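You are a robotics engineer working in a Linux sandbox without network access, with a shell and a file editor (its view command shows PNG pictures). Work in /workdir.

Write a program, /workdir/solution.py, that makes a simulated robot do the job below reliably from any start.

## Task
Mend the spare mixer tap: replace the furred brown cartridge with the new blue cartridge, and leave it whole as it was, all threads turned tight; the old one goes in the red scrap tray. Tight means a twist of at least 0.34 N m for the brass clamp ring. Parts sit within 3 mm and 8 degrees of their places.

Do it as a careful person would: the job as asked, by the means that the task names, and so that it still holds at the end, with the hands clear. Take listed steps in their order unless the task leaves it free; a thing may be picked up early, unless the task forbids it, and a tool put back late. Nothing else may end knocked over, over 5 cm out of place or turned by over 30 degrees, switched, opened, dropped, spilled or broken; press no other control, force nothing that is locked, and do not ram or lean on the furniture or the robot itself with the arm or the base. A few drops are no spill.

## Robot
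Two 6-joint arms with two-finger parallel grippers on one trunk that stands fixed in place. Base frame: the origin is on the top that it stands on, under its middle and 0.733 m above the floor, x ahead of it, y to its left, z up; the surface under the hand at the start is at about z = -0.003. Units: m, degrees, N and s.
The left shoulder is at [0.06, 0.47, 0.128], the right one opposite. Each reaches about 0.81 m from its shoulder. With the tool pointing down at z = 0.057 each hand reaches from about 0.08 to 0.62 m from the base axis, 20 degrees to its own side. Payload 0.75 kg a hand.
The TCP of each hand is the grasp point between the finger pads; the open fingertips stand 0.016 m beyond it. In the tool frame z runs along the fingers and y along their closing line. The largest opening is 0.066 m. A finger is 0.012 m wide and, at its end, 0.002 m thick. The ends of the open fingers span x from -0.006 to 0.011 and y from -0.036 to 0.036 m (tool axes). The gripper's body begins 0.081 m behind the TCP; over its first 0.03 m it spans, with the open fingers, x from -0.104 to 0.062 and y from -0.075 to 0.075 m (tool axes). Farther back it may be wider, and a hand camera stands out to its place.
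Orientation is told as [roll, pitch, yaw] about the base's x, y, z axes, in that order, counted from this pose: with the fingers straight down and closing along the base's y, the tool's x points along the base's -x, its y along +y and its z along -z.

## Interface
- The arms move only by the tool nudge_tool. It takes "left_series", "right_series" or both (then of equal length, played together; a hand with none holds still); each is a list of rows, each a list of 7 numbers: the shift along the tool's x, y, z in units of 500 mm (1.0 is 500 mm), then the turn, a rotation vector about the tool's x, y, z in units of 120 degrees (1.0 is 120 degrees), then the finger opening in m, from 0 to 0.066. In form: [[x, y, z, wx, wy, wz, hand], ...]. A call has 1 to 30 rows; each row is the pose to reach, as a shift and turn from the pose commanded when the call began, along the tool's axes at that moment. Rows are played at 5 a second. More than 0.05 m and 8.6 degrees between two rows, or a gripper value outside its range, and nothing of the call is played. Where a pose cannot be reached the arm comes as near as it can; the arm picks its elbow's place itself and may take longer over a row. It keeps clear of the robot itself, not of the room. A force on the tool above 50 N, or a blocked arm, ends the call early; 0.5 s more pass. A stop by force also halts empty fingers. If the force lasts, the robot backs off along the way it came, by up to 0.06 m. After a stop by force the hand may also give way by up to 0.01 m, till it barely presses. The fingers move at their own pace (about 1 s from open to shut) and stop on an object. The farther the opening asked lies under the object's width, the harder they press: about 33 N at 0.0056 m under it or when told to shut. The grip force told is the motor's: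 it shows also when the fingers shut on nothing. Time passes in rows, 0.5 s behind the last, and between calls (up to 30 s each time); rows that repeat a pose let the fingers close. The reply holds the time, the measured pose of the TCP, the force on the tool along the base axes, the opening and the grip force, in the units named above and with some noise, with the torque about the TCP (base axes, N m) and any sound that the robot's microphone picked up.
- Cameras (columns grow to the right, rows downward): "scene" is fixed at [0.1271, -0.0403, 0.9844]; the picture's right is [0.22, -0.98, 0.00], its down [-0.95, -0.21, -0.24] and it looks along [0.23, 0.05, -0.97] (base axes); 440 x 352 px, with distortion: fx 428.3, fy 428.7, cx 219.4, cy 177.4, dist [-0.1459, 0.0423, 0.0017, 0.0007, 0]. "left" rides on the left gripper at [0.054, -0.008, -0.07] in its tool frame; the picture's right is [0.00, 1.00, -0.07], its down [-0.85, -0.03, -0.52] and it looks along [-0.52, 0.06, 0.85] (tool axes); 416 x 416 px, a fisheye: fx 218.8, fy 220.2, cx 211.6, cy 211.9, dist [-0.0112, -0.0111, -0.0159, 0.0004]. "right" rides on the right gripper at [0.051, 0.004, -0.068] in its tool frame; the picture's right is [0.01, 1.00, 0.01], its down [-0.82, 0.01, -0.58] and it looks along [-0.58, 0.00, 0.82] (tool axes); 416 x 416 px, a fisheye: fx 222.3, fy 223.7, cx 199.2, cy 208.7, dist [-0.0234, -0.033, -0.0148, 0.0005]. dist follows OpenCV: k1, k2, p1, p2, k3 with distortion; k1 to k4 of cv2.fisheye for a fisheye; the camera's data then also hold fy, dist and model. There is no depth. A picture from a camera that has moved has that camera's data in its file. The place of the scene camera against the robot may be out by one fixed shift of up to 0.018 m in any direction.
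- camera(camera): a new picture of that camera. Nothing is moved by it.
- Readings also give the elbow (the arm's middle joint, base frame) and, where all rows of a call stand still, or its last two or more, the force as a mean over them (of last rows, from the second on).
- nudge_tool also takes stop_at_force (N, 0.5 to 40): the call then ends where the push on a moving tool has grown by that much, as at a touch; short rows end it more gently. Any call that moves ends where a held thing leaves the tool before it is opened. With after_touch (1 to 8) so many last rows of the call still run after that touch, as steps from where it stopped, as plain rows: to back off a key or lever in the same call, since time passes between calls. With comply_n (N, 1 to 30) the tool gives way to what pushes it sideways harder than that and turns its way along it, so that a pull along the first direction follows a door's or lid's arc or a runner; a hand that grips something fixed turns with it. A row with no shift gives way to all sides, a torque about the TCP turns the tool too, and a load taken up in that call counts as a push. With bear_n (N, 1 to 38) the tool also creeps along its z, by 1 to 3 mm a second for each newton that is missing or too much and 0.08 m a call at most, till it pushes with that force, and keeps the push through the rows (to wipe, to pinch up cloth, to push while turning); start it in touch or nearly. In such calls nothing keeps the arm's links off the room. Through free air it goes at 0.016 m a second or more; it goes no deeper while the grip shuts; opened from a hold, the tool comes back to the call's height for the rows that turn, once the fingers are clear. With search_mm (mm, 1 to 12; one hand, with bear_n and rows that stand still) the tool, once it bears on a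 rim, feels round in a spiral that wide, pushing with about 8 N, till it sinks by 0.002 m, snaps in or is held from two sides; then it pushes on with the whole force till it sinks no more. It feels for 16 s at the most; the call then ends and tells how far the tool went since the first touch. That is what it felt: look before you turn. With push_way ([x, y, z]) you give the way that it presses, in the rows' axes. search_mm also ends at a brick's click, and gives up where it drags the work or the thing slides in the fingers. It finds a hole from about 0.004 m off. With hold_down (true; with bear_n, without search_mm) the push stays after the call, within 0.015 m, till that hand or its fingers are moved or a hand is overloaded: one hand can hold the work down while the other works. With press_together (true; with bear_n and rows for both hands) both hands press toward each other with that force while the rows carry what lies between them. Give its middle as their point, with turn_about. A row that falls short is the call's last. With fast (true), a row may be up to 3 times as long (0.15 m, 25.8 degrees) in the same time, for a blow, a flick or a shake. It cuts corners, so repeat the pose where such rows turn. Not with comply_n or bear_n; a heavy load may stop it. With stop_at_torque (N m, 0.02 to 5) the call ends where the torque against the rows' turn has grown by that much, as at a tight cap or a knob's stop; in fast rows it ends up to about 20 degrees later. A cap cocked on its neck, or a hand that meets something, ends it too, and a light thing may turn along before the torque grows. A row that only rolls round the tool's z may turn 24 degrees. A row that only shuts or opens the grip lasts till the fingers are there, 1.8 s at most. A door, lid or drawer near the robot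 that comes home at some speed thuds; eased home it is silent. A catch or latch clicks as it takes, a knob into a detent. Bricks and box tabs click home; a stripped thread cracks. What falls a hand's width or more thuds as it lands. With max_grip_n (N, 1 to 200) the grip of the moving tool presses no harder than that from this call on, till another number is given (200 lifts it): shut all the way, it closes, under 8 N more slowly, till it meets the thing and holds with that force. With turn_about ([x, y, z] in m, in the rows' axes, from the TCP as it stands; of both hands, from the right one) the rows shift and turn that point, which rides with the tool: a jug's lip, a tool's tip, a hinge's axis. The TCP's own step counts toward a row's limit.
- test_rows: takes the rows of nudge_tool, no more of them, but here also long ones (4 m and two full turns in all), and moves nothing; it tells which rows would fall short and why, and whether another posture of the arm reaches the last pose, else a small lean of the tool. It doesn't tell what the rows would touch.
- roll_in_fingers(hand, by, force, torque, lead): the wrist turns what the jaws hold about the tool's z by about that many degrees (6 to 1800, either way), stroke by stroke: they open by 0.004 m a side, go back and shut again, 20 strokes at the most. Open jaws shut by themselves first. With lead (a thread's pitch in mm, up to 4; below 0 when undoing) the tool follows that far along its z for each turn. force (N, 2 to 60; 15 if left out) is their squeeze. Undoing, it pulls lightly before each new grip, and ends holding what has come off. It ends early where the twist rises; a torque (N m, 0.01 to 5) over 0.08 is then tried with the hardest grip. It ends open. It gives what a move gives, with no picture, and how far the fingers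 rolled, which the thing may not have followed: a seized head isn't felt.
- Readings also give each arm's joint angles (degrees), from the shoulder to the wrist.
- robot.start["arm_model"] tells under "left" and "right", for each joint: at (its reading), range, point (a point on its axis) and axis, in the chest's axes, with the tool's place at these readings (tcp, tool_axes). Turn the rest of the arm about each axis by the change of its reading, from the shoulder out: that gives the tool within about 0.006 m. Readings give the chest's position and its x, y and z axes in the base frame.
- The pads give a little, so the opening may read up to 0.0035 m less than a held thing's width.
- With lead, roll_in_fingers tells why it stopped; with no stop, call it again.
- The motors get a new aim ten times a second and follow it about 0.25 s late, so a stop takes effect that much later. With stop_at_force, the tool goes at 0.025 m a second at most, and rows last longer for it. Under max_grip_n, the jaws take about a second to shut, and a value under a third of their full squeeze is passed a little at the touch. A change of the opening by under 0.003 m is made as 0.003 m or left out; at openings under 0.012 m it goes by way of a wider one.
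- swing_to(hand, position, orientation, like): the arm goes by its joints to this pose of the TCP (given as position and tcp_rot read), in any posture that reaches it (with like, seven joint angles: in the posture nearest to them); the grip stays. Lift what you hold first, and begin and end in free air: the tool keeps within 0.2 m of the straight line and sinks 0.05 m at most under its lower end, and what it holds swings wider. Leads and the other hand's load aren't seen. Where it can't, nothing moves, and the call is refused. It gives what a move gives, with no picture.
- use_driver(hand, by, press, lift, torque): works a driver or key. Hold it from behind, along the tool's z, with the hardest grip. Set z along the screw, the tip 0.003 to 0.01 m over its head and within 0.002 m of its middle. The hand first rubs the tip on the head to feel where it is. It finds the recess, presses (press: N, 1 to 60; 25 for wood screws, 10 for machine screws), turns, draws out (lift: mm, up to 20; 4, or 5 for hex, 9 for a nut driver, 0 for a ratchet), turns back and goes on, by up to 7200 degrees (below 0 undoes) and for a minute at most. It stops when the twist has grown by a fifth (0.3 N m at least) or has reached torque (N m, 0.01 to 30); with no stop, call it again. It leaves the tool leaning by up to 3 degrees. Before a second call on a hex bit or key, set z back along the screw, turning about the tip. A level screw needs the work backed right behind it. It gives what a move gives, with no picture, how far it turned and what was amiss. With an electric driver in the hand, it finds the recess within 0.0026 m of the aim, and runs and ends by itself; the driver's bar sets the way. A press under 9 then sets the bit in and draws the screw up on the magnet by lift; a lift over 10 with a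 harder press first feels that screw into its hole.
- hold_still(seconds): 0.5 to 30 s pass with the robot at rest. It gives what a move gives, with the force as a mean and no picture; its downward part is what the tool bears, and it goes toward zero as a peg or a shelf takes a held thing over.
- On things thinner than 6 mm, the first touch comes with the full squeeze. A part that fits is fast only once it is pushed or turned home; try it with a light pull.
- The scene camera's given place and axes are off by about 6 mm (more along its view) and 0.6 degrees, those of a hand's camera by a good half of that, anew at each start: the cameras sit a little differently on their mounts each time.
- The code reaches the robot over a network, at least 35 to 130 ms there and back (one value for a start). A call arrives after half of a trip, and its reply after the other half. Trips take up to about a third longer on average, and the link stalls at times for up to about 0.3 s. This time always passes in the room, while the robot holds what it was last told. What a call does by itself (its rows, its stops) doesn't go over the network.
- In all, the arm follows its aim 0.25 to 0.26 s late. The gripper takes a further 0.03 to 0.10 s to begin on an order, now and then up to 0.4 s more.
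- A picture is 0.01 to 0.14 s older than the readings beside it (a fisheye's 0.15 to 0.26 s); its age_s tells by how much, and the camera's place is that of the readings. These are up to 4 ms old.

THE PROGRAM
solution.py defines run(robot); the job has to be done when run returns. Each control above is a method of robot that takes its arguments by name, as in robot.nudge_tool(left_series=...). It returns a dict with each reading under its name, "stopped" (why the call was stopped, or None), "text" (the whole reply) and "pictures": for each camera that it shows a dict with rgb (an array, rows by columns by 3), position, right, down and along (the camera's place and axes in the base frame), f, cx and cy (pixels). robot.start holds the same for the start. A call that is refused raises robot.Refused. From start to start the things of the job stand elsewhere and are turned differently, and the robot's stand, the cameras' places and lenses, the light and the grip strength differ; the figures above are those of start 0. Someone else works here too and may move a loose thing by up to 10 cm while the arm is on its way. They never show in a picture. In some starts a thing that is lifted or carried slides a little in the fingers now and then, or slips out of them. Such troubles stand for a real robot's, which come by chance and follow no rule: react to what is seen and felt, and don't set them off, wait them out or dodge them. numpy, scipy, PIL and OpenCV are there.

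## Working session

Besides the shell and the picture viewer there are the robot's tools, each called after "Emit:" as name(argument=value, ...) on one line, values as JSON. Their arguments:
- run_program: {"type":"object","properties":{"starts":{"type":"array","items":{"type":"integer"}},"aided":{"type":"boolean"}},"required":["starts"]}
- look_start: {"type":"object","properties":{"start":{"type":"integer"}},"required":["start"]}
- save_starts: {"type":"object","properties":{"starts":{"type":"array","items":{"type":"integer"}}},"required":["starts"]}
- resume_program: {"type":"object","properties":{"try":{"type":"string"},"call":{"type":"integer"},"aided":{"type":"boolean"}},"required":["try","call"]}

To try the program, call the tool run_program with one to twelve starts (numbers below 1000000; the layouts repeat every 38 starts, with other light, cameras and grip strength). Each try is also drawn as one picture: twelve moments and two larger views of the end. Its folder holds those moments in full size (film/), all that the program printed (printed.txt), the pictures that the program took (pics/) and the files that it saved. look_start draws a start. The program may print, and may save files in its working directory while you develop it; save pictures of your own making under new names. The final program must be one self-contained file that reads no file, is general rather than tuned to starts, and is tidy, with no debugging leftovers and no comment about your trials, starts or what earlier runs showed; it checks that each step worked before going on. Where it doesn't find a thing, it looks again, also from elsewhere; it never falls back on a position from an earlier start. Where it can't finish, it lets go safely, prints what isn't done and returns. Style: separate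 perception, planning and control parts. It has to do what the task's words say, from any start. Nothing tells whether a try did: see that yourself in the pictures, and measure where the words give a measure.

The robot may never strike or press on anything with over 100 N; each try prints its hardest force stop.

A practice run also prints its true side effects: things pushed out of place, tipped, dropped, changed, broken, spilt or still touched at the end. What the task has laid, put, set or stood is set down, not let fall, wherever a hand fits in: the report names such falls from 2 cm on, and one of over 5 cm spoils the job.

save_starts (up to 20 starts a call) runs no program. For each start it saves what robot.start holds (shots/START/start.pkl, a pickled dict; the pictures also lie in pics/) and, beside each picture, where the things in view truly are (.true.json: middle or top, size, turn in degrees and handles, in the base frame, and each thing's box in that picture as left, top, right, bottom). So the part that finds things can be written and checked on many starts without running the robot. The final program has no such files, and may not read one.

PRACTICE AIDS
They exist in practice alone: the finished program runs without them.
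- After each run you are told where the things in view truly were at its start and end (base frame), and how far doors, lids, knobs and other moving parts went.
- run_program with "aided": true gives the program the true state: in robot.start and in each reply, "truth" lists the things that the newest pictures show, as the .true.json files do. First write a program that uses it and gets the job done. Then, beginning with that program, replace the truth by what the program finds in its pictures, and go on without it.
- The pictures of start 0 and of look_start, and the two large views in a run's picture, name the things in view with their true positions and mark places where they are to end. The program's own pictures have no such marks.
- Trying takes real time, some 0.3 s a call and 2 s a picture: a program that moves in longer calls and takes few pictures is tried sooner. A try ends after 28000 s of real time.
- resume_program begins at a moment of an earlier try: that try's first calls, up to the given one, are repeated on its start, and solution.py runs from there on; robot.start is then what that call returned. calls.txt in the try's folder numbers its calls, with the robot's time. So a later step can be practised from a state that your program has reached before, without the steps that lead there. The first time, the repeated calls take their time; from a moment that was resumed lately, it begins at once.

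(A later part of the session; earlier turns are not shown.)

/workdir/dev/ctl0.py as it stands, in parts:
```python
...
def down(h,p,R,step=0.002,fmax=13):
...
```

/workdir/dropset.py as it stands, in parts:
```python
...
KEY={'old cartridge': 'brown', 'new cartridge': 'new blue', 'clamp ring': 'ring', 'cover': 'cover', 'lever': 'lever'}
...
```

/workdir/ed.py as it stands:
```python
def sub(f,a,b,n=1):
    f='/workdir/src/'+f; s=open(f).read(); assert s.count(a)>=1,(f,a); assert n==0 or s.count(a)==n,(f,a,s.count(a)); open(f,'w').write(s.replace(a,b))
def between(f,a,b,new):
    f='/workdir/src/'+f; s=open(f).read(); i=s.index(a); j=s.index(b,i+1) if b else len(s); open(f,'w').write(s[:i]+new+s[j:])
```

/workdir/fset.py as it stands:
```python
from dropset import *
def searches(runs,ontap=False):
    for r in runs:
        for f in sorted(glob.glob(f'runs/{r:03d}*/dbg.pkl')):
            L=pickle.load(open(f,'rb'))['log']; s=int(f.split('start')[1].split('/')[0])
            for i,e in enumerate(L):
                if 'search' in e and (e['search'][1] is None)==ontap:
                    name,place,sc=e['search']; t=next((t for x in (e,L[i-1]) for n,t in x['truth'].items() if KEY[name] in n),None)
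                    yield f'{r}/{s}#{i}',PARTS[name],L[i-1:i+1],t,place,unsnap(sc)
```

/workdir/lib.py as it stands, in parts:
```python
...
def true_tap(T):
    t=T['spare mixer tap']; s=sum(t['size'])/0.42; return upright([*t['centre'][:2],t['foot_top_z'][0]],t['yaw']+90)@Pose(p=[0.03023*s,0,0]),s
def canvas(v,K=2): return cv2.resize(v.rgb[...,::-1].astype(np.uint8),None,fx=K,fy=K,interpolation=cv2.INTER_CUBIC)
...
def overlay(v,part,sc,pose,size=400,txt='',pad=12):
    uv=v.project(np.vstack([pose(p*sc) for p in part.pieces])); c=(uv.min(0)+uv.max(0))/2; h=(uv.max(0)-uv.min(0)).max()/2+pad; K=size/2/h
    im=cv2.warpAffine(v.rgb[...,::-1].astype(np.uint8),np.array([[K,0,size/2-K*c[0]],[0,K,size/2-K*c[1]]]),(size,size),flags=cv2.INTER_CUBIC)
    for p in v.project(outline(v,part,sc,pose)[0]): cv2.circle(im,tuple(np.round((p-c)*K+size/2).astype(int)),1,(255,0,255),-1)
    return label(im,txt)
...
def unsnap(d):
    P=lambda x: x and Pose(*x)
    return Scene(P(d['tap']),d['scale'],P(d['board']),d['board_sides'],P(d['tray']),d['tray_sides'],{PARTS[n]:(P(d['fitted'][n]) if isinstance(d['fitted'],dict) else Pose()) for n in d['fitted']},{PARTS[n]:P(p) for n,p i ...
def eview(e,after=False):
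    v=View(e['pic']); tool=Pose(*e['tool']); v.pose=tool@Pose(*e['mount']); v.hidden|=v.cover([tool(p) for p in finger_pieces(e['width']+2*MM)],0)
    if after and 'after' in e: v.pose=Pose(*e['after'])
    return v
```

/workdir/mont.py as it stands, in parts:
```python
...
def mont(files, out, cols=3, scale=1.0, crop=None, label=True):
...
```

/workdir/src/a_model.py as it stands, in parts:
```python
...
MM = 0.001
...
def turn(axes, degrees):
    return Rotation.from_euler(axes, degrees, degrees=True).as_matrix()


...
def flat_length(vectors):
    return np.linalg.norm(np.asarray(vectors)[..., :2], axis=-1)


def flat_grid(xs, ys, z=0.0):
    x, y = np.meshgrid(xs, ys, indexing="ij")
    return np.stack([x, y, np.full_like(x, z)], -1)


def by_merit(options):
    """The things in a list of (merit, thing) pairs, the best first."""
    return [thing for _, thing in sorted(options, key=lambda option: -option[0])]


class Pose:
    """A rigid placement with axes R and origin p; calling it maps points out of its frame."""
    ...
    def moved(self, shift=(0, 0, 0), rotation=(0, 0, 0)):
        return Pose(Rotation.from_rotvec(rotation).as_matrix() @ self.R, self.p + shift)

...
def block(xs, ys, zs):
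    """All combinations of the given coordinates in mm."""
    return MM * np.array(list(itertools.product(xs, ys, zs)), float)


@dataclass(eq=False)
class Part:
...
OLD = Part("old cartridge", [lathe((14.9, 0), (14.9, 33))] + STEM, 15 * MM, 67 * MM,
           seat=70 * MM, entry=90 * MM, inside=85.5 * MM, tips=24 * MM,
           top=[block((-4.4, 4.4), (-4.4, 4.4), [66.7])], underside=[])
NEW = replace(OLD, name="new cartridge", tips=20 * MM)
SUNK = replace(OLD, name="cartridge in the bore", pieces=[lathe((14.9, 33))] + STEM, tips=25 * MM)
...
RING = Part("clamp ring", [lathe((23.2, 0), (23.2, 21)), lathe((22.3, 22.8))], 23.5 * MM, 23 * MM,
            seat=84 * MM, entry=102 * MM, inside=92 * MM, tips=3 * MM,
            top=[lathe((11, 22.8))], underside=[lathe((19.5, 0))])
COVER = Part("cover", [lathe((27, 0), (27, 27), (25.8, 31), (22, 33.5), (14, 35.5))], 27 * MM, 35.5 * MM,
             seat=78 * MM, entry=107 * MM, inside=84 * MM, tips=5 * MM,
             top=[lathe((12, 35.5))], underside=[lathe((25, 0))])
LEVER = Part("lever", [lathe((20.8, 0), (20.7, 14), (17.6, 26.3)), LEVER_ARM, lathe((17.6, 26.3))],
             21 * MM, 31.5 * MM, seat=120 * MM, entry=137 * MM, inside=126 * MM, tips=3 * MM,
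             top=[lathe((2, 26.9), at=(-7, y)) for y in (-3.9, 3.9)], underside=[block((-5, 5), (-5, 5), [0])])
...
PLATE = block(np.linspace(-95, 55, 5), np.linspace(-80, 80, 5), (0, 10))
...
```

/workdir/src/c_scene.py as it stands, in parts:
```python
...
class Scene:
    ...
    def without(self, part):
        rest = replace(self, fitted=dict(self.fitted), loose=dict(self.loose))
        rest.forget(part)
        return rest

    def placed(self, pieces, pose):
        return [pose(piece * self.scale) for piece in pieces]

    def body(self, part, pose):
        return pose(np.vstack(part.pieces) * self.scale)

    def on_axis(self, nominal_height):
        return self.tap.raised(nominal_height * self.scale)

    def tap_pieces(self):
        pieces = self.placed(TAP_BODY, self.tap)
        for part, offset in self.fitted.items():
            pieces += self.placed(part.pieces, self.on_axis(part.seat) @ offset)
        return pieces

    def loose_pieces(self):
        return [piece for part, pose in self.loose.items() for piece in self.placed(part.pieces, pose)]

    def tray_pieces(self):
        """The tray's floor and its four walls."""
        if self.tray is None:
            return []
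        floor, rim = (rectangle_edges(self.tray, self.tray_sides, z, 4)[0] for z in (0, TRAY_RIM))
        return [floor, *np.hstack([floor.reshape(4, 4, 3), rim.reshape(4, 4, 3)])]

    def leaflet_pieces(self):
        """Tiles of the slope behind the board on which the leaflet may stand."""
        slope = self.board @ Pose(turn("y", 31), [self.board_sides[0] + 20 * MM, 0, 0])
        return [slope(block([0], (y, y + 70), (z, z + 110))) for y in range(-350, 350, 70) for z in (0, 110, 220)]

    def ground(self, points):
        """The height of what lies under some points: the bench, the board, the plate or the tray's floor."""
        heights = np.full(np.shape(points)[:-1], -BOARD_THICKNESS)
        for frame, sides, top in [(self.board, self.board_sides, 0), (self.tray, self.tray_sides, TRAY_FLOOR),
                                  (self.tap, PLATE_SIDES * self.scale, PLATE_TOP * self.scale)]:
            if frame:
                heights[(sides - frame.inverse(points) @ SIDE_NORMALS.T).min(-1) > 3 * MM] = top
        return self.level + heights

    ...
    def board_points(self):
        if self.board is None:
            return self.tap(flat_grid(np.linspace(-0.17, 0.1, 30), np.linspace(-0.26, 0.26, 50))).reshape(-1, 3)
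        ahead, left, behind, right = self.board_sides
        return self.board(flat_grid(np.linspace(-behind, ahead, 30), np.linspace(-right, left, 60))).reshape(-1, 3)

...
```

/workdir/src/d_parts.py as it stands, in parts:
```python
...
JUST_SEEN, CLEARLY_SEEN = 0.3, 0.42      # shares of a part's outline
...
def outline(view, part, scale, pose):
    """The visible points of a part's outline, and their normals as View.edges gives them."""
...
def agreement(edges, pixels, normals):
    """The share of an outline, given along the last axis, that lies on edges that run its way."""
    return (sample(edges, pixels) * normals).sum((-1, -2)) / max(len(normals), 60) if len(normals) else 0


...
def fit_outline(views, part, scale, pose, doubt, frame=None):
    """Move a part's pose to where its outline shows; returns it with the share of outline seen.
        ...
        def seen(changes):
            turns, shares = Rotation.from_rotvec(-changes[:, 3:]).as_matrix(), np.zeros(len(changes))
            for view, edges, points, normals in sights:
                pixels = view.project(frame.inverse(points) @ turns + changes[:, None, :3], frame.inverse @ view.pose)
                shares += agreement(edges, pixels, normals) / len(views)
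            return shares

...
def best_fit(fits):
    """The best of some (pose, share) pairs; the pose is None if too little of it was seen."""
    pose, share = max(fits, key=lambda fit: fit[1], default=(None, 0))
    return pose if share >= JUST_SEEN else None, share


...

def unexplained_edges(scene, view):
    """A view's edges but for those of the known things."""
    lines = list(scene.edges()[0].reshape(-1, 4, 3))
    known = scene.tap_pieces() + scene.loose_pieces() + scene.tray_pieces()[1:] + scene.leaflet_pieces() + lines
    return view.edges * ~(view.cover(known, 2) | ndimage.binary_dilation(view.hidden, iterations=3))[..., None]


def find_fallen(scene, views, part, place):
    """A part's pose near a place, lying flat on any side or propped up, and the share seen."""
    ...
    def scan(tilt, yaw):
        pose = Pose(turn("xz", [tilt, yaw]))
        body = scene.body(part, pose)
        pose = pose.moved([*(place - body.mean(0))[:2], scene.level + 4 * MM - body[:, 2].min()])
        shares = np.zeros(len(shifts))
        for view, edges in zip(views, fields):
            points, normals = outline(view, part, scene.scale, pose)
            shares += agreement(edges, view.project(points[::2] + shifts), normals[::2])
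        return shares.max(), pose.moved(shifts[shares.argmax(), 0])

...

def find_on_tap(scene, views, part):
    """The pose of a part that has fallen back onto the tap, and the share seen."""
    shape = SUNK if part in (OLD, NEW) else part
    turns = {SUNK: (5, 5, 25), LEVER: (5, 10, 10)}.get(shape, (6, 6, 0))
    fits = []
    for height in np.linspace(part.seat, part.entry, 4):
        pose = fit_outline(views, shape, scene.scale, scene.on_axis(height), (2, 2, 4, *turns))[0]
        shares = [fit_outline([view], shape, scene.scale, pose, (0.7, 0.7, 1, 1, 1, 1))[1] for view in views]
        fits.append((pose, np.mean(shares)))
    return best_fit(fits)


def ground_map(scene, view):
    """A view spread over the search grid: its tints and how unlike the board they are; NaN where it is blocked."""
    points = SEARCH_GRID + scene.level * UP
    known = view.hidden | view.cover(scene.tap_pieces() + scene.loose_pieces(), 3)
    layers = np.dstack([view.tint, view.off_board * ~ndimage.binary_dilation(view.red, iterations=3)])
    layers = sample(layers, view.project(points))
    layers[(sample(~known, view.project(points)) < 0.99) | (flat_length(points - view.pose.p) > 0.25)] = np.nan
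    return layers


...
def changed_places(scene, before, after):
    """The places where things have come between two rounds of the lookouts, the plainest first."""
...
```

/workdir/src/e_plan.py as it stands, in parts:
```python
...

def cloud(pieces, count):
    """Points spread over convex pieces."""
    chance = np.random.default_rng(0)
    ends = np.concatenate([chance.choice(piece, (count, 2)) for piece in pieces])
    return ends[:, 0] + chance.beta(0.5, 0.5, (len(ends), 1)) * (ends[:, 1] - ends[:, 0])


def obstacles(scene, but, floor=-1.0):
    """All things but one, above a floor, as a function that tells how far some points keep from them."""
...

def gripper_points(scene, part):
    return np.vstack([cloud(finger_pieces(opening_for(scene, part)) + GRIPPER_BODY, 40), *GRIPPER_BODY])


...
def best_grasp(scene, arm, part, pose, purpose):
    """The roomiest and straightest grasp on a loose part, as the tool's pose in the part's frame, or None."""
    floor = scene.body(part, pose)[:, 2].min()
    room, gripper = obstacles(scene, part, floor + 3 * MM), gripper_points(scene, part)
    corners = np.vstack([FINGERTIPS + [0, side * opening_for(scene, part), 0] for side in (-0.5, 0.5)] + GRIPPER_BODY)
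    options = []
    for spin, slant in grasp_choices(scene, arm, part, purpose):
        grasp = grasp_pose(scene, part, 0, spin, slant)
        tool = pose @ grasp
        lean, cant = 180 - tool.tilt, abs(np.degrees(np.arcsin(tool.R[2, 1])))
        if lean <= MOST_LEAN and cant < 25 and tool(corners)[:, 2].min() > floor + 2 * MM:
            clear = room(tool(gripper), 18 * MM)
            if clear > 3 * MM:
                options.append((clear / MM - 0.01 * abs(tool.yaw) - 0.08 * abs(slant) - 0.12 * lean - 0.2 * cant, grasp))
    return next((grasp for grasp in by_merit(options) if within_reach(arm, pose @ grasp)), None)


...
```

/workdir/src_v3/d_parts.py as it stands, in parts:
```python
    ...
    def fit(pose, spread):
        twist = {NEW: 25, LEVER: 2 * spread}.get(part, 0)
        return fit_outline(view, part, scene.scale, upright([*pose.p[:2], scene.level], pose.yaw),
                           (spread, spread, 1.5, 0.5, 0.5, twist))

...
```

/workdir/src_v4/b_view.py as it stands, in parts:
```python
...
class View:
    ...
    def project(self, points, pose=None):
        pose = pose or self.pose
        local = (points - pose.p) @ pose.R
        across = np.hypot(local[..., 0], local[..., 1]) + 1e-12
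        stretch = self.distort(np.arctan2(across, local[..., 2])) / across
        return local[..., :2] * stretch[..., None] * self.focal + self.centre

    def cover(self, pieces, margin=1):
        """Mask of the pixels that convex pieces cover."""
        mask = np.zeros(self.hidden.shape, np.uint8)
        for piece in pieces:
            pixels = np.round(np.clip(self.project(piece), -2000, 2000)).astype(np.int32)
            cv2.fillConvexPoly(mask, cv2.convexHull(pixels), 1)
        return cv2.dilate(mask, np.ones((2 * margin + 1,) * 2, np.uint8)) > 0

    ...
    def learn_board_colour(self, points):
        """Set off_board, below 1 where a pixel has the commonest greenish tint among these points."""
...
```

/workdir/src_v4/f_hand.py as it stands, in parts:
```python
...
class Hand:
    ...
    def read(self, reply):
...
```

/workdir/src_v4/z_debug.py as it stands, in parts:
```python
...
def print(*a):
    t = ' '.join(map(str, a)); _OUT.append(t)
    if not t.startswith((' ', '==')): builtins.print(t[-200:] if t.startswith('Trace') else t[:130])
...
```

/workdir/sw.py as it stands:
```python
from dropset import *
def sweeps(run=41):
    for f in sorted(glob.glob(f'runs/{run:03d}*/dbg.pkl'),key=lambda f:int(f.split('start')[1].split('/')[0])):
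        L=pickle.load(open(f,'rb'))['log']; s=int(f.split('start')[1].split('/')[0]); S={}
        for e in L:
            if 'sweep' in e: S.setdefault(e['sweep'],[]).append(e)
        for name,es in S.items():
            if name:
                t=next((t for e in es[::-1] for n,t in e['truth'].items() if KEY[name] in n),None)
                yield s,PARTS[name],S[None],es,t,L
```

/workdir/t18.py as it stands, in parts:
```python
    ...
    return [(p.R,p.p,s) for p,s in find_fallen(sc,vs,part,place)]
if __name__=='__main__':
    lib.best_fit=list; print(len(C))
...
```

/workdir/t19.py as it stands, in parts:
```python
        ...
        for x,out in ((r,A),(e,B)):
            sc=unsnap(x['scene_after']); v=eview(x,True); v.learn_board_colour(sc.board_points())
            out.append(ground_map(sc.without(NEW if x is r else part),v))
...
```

```bash
cd /workdir && python - <<'E'
from ed import *
between('d_parts.py','def find_fallen(','def find_on_tap','''def find_fallen(scene, views, part, place):
    """The pose of a part whose bulk is near a place, lying flat on any side or propped up, and the share seen."""
    views = [copy.copy(view) for view in views]
    for view in views:
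        view.edges = unexplained_edges(scene, view)
    fields = [cv2.GaussianBlur(view.edges, (0, 0), 1.5) for view in views]
    span = np.arange(-21, 22, 3) * MM

    def scan(tilt, yaw):
        pose = Pose(turn("xz", [tilt, yaw]))
        shifts = flat_grid(span, span).reshape(-1, 1, 3) + place - pose(part.pieces[0] * scene.scale).mean(0)
        bodies = scene.body(part, pose)[::3] + shifts
        shifts[:, 0, 2] += (scene.ground(bodies) - bodies[..., 2]).max(1)
        shares = np.zeros(len(shifts))
        for view, edges in zip(views, fields):
            points, normals = outline(view, part, scene.scale, pose.moved(shifts.mean((0, 1))))
            shares += agreement(edges, view.project(points[::2] + shifts - shifts.mean(0)), normals[::2])
        return shares.max(), pose.moved(shifts[shares.argmax(), 0])

    fits = []
    for flat, rock, odds in ((True, 2, 1), (False, 10, 0.88)):
        tilts = [tilt for tilt in np.arange(0, {LEVER: 360, RING: 181, COVER: 181}.get(part, 136), 22.5)
                 if (tilt % 90 == 0) == flat]
        guesses = [scan(tilt, yaw) for tilt in tilts for yaw in range(0, 360, 12 if tilt % 180 or part is LEVER else 360)]
        for pose in by_merit(guesses)[:6]:
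            for shift in (3, 1.5):
                pose, share = fit_outline(views, part, scene.scale, pose, (shift, shift, shift, rock, rock, 8),
                                          Pose(p=scene.body(part, pose).mean(0)))
            fits.append((pose, share * odds))
    return best_fit(fits, 0)


''')
between('d_parts.py','def best_fit(','def refit','''def best_fit(fits, least=JUST_SEEN):
    """The best of some (pose, share) pairs; the pose is None if too little of it was seen."""
    pose, share = max(fits, key=lambda fit: fit[1], default=(None, 0))
    return pose if share >= least else None, share


''')
E
cat > t20.py <<'E'
from sw import *
from multiprocessing import Pool
import os
def build():
    C=[]
    for s,part,ref,es,t,L in sweeps():
        A=[];B=[]
        for r,e in zip(ref,es):
            for x,out in ((r,A),(e,B)):
                sc=unsnap(x['scene_after']); v=eview(x,True); v.learn_board_colour(sc.board_points())
                out.append(ground_map(sc.without(NEW if x is r else part),v))
        c=np.array(t['centre']); pl=[p for m,p in sorted(changed_places(sc,A,B),key=lambda o:-o[0]) if flat_length(p-c)<0.045]
        i=next((i for i,e in enumerate(L) if e['call']>es[-1]['call'] and 'search' in e and e['search'][0]==part.name),None)
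        if pl and i: C.append((s,part.name,L[i-1:i+1],t,pl[0],L[i]['search'][2]))
    return C
if not os.path.exists('v/c41.pkl'): pickle.dump(build(),open('v/c41.pkl','wb'))
C=pickle.load(open('v/c41.pkl','rb'))
def centre(sc,part,P):
    b=np.vstack(part.pieces)*sc.scale; return P((b.min(0)+b.max(0))/2)
def f(i):
    s,name,es,t,place,sc=C[i]; part=PARTS[name]; sc=unsnap(sc); vs=[eview(e,True) for e in es]; t0=time.time()
    P,sh=find_fallen(sc,vs,part,place)
    tt=next((x for e in es[::-1] for n,x in e['truth'].items() if KEY[name] in n),t); T={n:x for e in es for n,x in e['truth'].items()}
    off=true_tap(T)[0].p-sc.tap.p if 'spare mixer tap' in T else 0
    d=np.linalg.norm(centre(sc,part,P)+off-tt['centre'])/MM; ok=d<9 and abs(P.tilt-tt['tilt'])<12
    return ok,f"{i} s{s} {name[:5]} t{tt['tilt']}/{P.tilt:.0f} d{d:.0f} {sh:.2f} {time.time()-t0:.0f}s {'' if ok else 'BAD'}",[overlay(v,part,sc.scale,P,200,f'{i} {name[:5]} t{tt["tilt"]}/{P.tilt:.0f}',25) for v in vs]
if __name__=='__main__':
    with Pool(2) as p: R=p.map(f,range(len(C)),1)
    for k in range(0,len(R),3): print(' | '.join(r[1].ljust(42) for r in R[k:k+3]))
    print(sum(r[0] for r in R),len(R)); mont([im for r in R if not r[0] for im in r[2]],'v/bad.png',8)
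E
OMP_NUM_THREADS=1 python t20.py
```

```text
0 s1 lever t176/177 d2 0.40 7s             | 1 s1 cover t0/1 d2 0.32 5s                 | 2 s1 clamp t180/178 d5 0.38 4s            
3 s1 old c t90/90 d1 0.40 4s               | 4 s1 new c t90/88 d1 0.47 4s               | 5 s4 lever t178/178 d2 0.49 8s            
6 s4 cover t0/1 d1 0.47 5s                 | 7 s4 clamp t164/176 d4 0.46 5s BAD         | 8 s4 new c t90/91 d1 0.31 4s              
9 s5 lever t0/1 d2 0.33 7s                 | 10 s5 cover t0/1 d2 0.42 4s                | 11 s5 clamp t5/4 d1 0.64 4s               
12 s5 old c t90/90 d1 0.45 4s              | 13 s5 new c t90/91 d1 0.46 4s              | 14 s8 lever t0/0 d2 0.40 7s               
15 s8 cover t90/115 d13 0.25 4s BAD        | 16 s8 old c t90/90 d2 0.39 4s              | 17 s8 new c t90/89 d1 0.38 4s             
18 s9 lever t90/100 d5 0.32 7s             | 19 s9 cover t0/1 d1 0.47 5s                | 20 s9 clamp t180/178 d6 0.45 4s           
21 s9 old c t90/87 d2 0.33 4s              | 22 s9 new c t110/111 d2 0.43 4s            | 23 s14 lever t176/177 d1 0.43 7s          
24 s14 cover t165/160 d3 0.27 5s           | 25 s14 clamp t90/89 d2 0.39 4s             | 26 s14 old c t0/0 d1 0.45 4s              
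27 s14 new c t90/90 d1 0.37 4s             | 28 s17 lever t176/161 d2 0.30 7s BAD       | 29 s17 cover t67/106 d9 0.17 4s BAD       
30 s17 clamp t43/46 d1 0.37 4s             | 31 s17 old c t90/88 d0 0.33 4s             | 32 s20 lever t174/176 d2 0.43 7s          
33 s20 cover t0/155 d8 0.30 4s BAD         | 34 s20 clamp t0/1 d3 0.70 4s               | 35 s20 old c t90/91 d2 0.45 3s            
36 s20 new c t80/84 d4 0.33 4s             | 37 s23 lever t0/3 d4 0.37 6s               | 38 s23 cover t157/159 d3 0.39 4s          
39 s23 clamp t90/92 d2 0.47 4s             | 40 s23 old c t89/89 d3 0.28 3s             | 41 s23 new c t128/61 d28 0.07 3s BAD      
42 s26 lever t176/176 d4 0.47 6s           | 43 s26 cover t14/16 d1 0.37 4s             | 44 s26 clamp t180/177 d1 0.57 4s          
45 s26 old c t0/1 d1 0.36 3s               | 46 s26 new c t90/88 d3 0.50 3s             | 47 s29 lever t90/87 d8 0.29 6s            
48 s29 cover t90/92 d4 0.31 4s             | 49 s29 clamp t0/1 d2 0.55 4s               | 50 s29 old c t90/91 d2 0.25 3s            
51 s29 new c t90/89 d2 0.59 3s             | 52 s33 lever t90/116 d13 0.32 6s BAD       | 53 s33 cover t90/86 d9 0.29 4s BAD        
54 s33 clamp t180/176 d3 0.52 3s           | 55 s33 old c t90/89 d2 0.39 3s             | 56 s33 new c t90/94 d6 0.20 3s            
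49 57
```

View /workdir/v/bad.png

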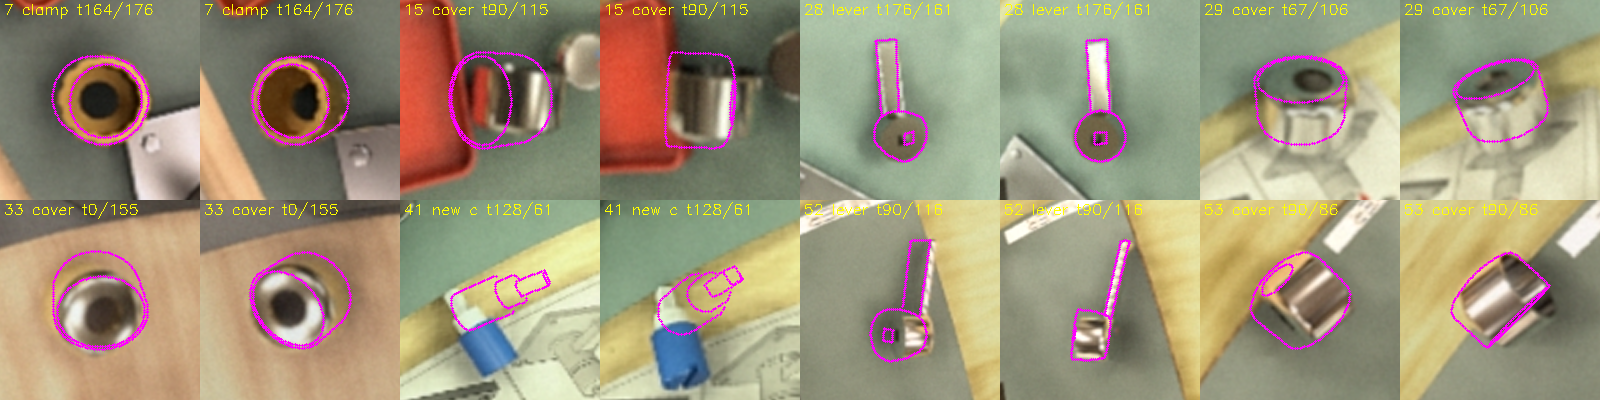

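```bash
cd /workdir && python - <<'E'
from ed import *
between('e_plan.py','def cloud(','def gripper_points','')
sub('a_model.py','''@dataclass(eq=False)''','''def cloud(pieces, count):
    """Points spread over convex pieces."""
    chance = np.random.default_rng(0)
    ends = np.concatenate([chance.choice(piece, (count, 2)) for piece in pieces])
    return ends[:, 0] + chance.beta(0.5, 0.5, (len(ends), 1)) * (ends[:, 1] - ends[:, 0])


@dataclass(eq=False)''')
sub('c_scene.py','''    def ground(self, points):''','''    def obstacles(self, but, floor=-1.0):
        """All things but one, above a floor, as a function that tells how far some points keep from them."""
        others = self.without(but)
        pieces = others.tap_pieces() + others.loose_pieces() + self.tray_pieces() + self.placed([PLATE], self.tap)
        things = np.vstack([cloud(pieces, 1000), cloud(self.leaflet_pieces(), 100)])
        tree = cKDTree(things[things[:, 2] > floor])
        return lambda points, enough: min(enough, tree.query(points, distance_upper_bound=enough)[0].min())

    def ground(self, points):''')
sub('e_plan.py','obstacles(scene, part','scene.obstacles(part',0)
between('d_parts.py','def unexplained_edges(','def find_fallen','''def unexplained_edges(scene, view):
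    """A view's edges, with those on the known things played down."""
    lines = list(scene.edges()[0].reshape(-1, 4, 3))
    known = view.cover(scene.tap_pieces() + scene.loose_pieces() + scene.tray_pieces()[1:] + lines, 2)
    return view.edges * np.float32(1 - KW * known)[..., None]


''')
sub('d_parts.py','''            fits.append((pose, share * odds))
''','''            body = scene.body(part, pose)
            if flat or np.ptp(scene.ground(body)) > 0 or room(body, 1) < 8 * MM:
                fits.append((pose, share * odds))
''')
sub('d_parts.py','''    fits = []
    for flat, rock''','''    fits, room = [], scene.obstacles(part)
    for flat, rock''')
s=open('t20.py').read()
s=s.replace("C.append((s,part.name,L[i-1:i+1],t,pl[0],L[i]['search'][2]))","C.append((s,part.name,L[i-1:i+1]+near(es,pl[0],sc.without(part)),t,pl[0],L[i]['search'][2]))")
s=s.replace("def build():","""def near(es,p,sc):
    def ok(e):
        v=eview(e,True); m=v.cover([p+block((-20,20),(-20,20),(-10,10))]); return (m&~v.hidden&~v.cover(sc.tap_pieces())).sum()
    return sorted(es,key=lambda e:-ok(e))[:2]
import lib; lib.KW=float(sys.argv[1]); NV=int(sys.argv[2])
def build():""")
s=s.replace("for e in es]; t0","for e in es[:NV]]; es=es[:2]; t0").replace("for v in vs]\n","for v in vs[:2]]\n")
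s=s.replace("    for k in range(0,len(R),3): print(' | '.join(r[1].ljust(42) for r in R[k:k+3]))","    print(*[r[1] for r in R if not r[0] or float(r[1].split()[-2][:4])<0.27],sep=' | ')")
open('t20.py','w').write(s)
E
rm v/c41.pkl; for a in "1 2" "0.5 2" "0.5 4"; do echo $a; OMP_NUM_THREADS=1 python t20.py $a; done
```

```text
1 2
7 s4 clamp t164/176 d4 0.46 4s BAD | 15 s8 cover t90/115 d13 0.25 4s BAD | 28 s17 lever t176/161 d2 0.30 6s BAD | 33 s20 cover t0/92 d8 0.29 4s BAD | 41 s23 new c t128/89 d53 0.18 3s BAD | 50 s29 old c t90/91 d2 0.25 3s  | 52 s33 lever t90/116 d13 0.32 7s BAD | 53 s33 cover t90/86 d9 0.29 4s BAD | 56 s33 new c t90/93 d6 0.24 3s 
50 57
0.5 2
7 s4 clamp t164/177 d4 0.47 5s BAD | 15 s8 cover t90/90 d23 0.29 5s BAD | 33 s20 cover t0/92 d8 0.29 5s BAD | 52 s33 lever t90/116 d13 0.33 8s BAD | 53 s33 cover t90/88 d10 0.30 5s BAD
52 57
0.5 4
Still running in the background as job /tmp/bash_jobs.1000/e839df767633 (pid 8596).
```

```bash
cd /workdir && tail -2 /tmp/bash_jobs.1000/e839df767633/stdout
```

```text
7 s4 clamp t164/180 d4 0.48 9s BAD | 15 s8 cover t90/89 d23 0.25 9s BAD | 33 s20 cover t0/177 d4 0.29 8s BAD | 52 s33 lever t90/92 d8 0.26 15s 
54 57
```

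View /workdir/v/bad.png

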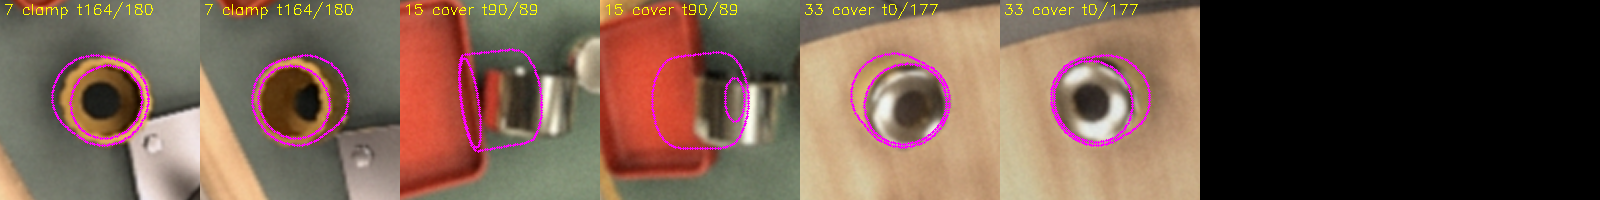

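```bash
cd /workdir && python - <<'E'
from ed import *
sub('d_parts.py','np.float32(1 - KW * known)','np.float32(1 - 0.5 * known)')
between('d_parts.py','def find_on_tap(','def ground_map','''def find_on_tap(scene, views, part):
    """The pose of a part that has fallen back onto the tap, and the share seen."""
    shape = SUNK if part in (OLD, NEW) else part
    turns = {SUNK: (5, 5, 25), LEVER: (5, 10, 10)}.get(shape, (8, 8, 0))
    fits = []
    for height in np.linspace(part.seat, part.entry, 4):
        pose = fit_outline(views, shape, scene.scale, scene.on_axis(height), (2, 2, 4, *turns))[0]
        fits.append(fit_outline(views, shape, scene.scale, pose, (1.5, 1.5, 2, *np.divide(turns, 2))))
    return best_fit(fit for fit in fits if fit[0].p[2] > scene.on_axis(part.seat - 3 * MM).p[2])


''')
E
cat > t21.py <<'E'
from sw import *
from fset import searches
from multiprocessing import Pool
C=[]; seen=set()
for n,part,es,t,place,sc in searches((38,39,40),True):
    k=(n.split('#')[0],part.name,t and tuple(np.round(t['centre'],2)))
    if k not in seen: seen.add(k); C.append((n,part,es,t,sc))
for s,part,ref,es,t,L in sweeps():
    es=[e for e in L if e.get('ontap')==part.name]; C.append((f'41/{s}',part,es,t,unsnap(es[-1]['scene_after'])))
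def f(i):
    n,part,es,t,sc=C[i]; P,sh=find_on_tap(sc,[eview(e,True) for e in es],part)
    on=bool(t) and flat_length(t['centre']-sc.tap.p)<0.04 and t['centre'][2]>0.07
    return part.name,on,f"{sh:.2f}"+(f"({n} t{t['tilt']}/{P and round(P.tilt)})" if on else '')
with Pool(2) as p: R=p.map(f,range(len(C)),1)
for name in KEY:
    for on in (True,False): print(name,on,*sorted(r[2] for r in R if r[:2]==(name,on)))
E
OMP_NUM_THREADS=1 python t21.py
```

```text
old cartridge True
old cartridge False 0.00 0.09 0.09 0.14 0.18 0.20 0.20 0.20 0.23 0.25 0.25 0.26
new cartridge True
new cartridge False 0.04 0.08 0.11 0.16 0.17 0.18 0.19 0.20 0.21 0.25 0.29
clamp ring True 0.58(40/3#35 t18/17)
clamp ring False 0.14 0.16 0.18 0.20 0.20 0.21 0.21 0.22 0.22 0.23 0.23 0.25 0.25 0.29
cover True 0.43(38/15#47 t7/8) 0.44(39/14#31 t8/9)
cover False 0.20 0.22 0.22 0.24 0.24 0.24 0.25 0.25 0.27 0.28 0.29 0.31 0.32 0.32 0.32
lever True 0.21(38/14#18 t80/None) 0.29(38/16#17 t0/None) 0.35(38/17#17 t0/2) 0.39(38/15#18 t12/12) 0.42(39/14#17 t19/19)
lever False 0.09 0.10 0.10 0.10 0.11 0.12 0.12 0.12 0.12 0.12 0.14 0.16 0.17 0.17 0.17 0.18 0.21 0.23 0.24
```

```bash
cd /workdir && grep -n "X old" runs/041_start17/dbg.txt | head -2; awk '/X old/{on=1} on' runs/041_start17/dbg.txt | grep -v "look#\|tray" | sed 's/  */ /g; s/\[ /[/g' | cut -c1-200 | head -50
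```

```text
223:X old cartridge (array([-48.3, -56.9,  28. ]), 90)
X old cartridge (array([-48.3, -56.9, 28. ]), 90)
 FALLEN #94 old cartridge [-49.1 -57.6 0. ] y-2.7 t0.0 -> [-47.1 -25.3 26.6] y-15.7 t88.3 0.33 TRUE centre [-50.6 -58.1 27.5] y84 t90
 still new cartridge False [-34.5 128.6 1.4] y-13.8 t0.3 TRUE centre [69.5 422.5 6.1] y176 t90 0.02 0.18
 still lever True [-24.3 148.4 26.8] y133.2 t176.8 TRUE centre [-47.8 171.4 13.3] y133 t176 0.47
 still clamp ring True [-53.6 133.8 15.1] y-77.1 t45.7 TRUE centre [-63.2 131.4 24.5] y2 t44 0.61
 FALLEN #97 new cartridge [-33.8 128.9 1.4] y-3.4 t0.0 -> None 0.12 TRUE centre [69.5 422.5 6.1] y176 t90
 ONTAP #99 new cartridge -> None 0.19 TRUE centre [69.5 422.5 6.1] y176 t90
 FALLEN #109 new cartridge [50.5 -249.7 0. ] y-2.8 t0.0 -> None 0.18 TRUE centre [69.5 422.5 6.1] y176 t90
 still old cartridge True [-47.5 -25.8 25.4] y-73.6 t87.1 TRUE centre [-50.6 -58.1 27.5] y84 t90 0.36 0.36
 FALLEN #111 new cartridge [-81.3 -33.1 0. ] y-2.5 t0.0 -> None 0.12 TRUE centre [69.5 422.5 6.1] y176 t90
 FALLEN #113 new cartridge [-155. 328.7 0. ] y-2.4 t0.0 -> None 0.17 TRUE centre [69.5 422.5 6.1] y176 t90
 FALLEN #115 new cartridge [19.6 -67. 0. ] y-2.7 t0.0 -> None 0.15 TRUE centre [69.5 422.5 6.1] y176 t90
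 FALLEN #117 new cartridge [-20.8 -274.3 0. ] y-2.7 t0.0 -> None 0.15 TRUE centre [69.5 422.5 6.1] y176 t90
 still clamp ring True [-53.6 133.4 14.3] y-77.0 t43.5 TRUE centre [-63.2 131.4 24.5] y2 t44 0.61
 FALLEN #119 new cartridge [-71.3 92.6 0. ] y-3.4 t0.0 -> None 0.11 TRUE centre [69.5 422.5 6.1] y176 t90
 FALLEN #121 new cartridge [53.4 83.4 0. ] y-3.4 t0.0 -> None 0.13 TRUE centre [69.5 422.5 6.1] y176 t90
 FALLEN #123 new cartridge [103.9 415.2 0. ] y-3.2 t0.0 -> [101.6 422.3 4.1] y-107.3 t89.0 0.38 
 PICK left new cartridge spin -90 slant 48 [8.9 -0.8 154.1 -153.7 15.6 -18.1]
 still new cartridge True [102.4 423.1 8.2] y-176.6 t88.5 TRUE centre [69.5 422.5 6.1] y176 t90 0.53
 still new cartridge True [103. 421.6 4.5] y178.7 t88.8 TRUE centre [69.5 422.5 6.1] y176 t90 0.54
 slide c787 False n8 r0.32 to 1 xs[-0.2 0.5] dev2.1 el0.0: 56.2/0.3 50.4/0.3 45.0/0.2 40.8/0.5 35.5/0.5 29.7/0.4 25.6/0.9 23.7/1.5 F[-11.1, 7.5, 21.9]
 slide c795 True n6 r0.32 to 71 xs[0.2 0.5] dev2.2 el0.0: 40.6/-1.5 47.9/-1.6 57.1/-1.3 63.9/-1.4 74.0/-1.2 F[7.5, -6.6, -5.5]
 still new cartridge True [102.3 415.4 5.6] y177.5 t89.0 0.55
 PICK left new cartridge spin -60 slant 48 [13.2 -0.5 153.4 -135.6 17.4 -36.7]
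 still new cartridge True [103.3 414.8 5.1] y176.9 t88.6 TRUE centre [71.2 416.3 6.1] y176 t90 0.58
 still new cartridge True [102.8 414.9 5.7] y175.8 t89.3 TRUE centre [71.2 416.3 6.1] y176 t90 0.53
 slide c816 False n3 r0.32 to 2 xs[0.2 0.4] dev3.0 el0.1: 22.1/0.1 14.3/0.1 14.9/1.1 F[-11.2, 5.8, 16.9]
 slide c824 True n6 r0.32 to 63 xs[0.2 0.4] dev1.9 el0.0: 31.0/-1.5 38.8/-1.4 47.2/-1.5 56.1/-1.5 64.0/-1.2 F[2.5, -1.1, -5.1]
 still new cartridge True [102.4 416.2 6.9] y177.2 t88.7 0.54
 PICK left new cartridge spin -45 slant 51 [14.5 -0.9 150.9 -112.2 15.2 -60.3]
 still new cartridge True [103.1 416.1 6.9] y177.3 t88.7 TRUE centre [71.2 416.3 6.1] y176 t90 0.59
 still new cartridge True [102.8 414.5 4.9] y175.2 t88.7 TRUE centre [71.2 416.3 6.1] y176 t90 0.49
 slide c849 False n7 r0.32 to 2 xs[0.2 0.4] dev1.9 el-0.1: 54.8/0.3 48.5/0.0 44.8/0.2 39.9/0.4 35.6/0.7 29.6/0.5 28.7/1.4 F[-9.7, 6.8, 17.8]
 slide c858 True n7 r0.32 to 76 xs[0.2 0.4] dev2.3 el-0.0: 51.5/-1.3 58.9/-1.4 66.6/-1.5 74.9/-1.5 77.6/-1.4 F[5.2, -4.5, -7.4]
 still new cartridge True [102.2 409. 5.3] y177.7 t88.2 0.58
 PICK left new cartridge spin -15 slant 51 [16.3 -0.4 150.1 -106.5 15.7 -62.9]
 still new cartridge True [103.1 408.5 4.7] y177.1 t87.8 TRUE centre [70.8 409.2 6.1] y179 t90 0.57
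 still new cartridge True [102.6 409. 5.9] y177.4 t88.5 TRUE centre [70.8 409.2 6.1] y179 t90 0.57
 slide c880 False n6 r0.32 to 2 xs[0.2 0.4] dev1.4 el-0.0: 32.4/0.3 25.6/0.1 20.0/0.0 14.3/0.2 12.0/0.7 11.6/1.5 F[-9.2, 0.2, 17.8]
 slide c888 True n6 r0.32 to 60 xs[0.2 0.4] dev2.4 el-0.1: 24.3/-1.6 33.0/-1.6 43.2/-1.4 51.9/-1.3 59.5/-1.3 F[4.0, -3.6, -3.3]
 still new cartridge True [101.9 408.9 4.9] y177.3 t87.8 0.57
 PICK left new cartridge spin -0 slant 45 [11.5 0.2 154.6 -156.1 18.7 -12.9]
 still new cartridge True [102.7 409.3 5.7] y177.1 t88.0 TRUE centre [70.8 409.2 6.1] y179 t90 0.61
 still new cartridge True [102.1 409.8 6.4] y177.2 t88.6 TRUE centre [70.8 409.2 6.1] y179 t90 0.57
 slide c913 False n5 r0.32 to 3 xs[0.2 0.3] dev1.7 el-0.2: 36.8/0.1 30.7/-0.0 26.4/0.2 21.6/0.4 21.6/1.3 F[-13.0, 7.8, 19.6]
 slide c921 True n6 r0.32 to 68 xs[0.2 0.3] dev2.1 el-0.0: 38.4/-1.4 47.2/-1.4 55.3/-1.4 63.7/-1.3 68.8/-1.4 F[4.0, -4.5, -7.1]
 still new cartridge True [102.1 409.1 5.3] y176.7 t88.0 0.56
 PICK left new cartridge spin -165 slant 45 [13.6 0.8 152.7 -142.4 18.9 152.9]
 still new cartridge True [103.3 409.3 4.6] y177.0 t88.3 TRUE centre [70.8 409.2 6.1] y179 t90 0.59
 still new cartridge True [101.7 409.3 6. ] y176.5 t88.4 TRUE centre [70.8 409.2 6.1] y179 t90 0.47
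```

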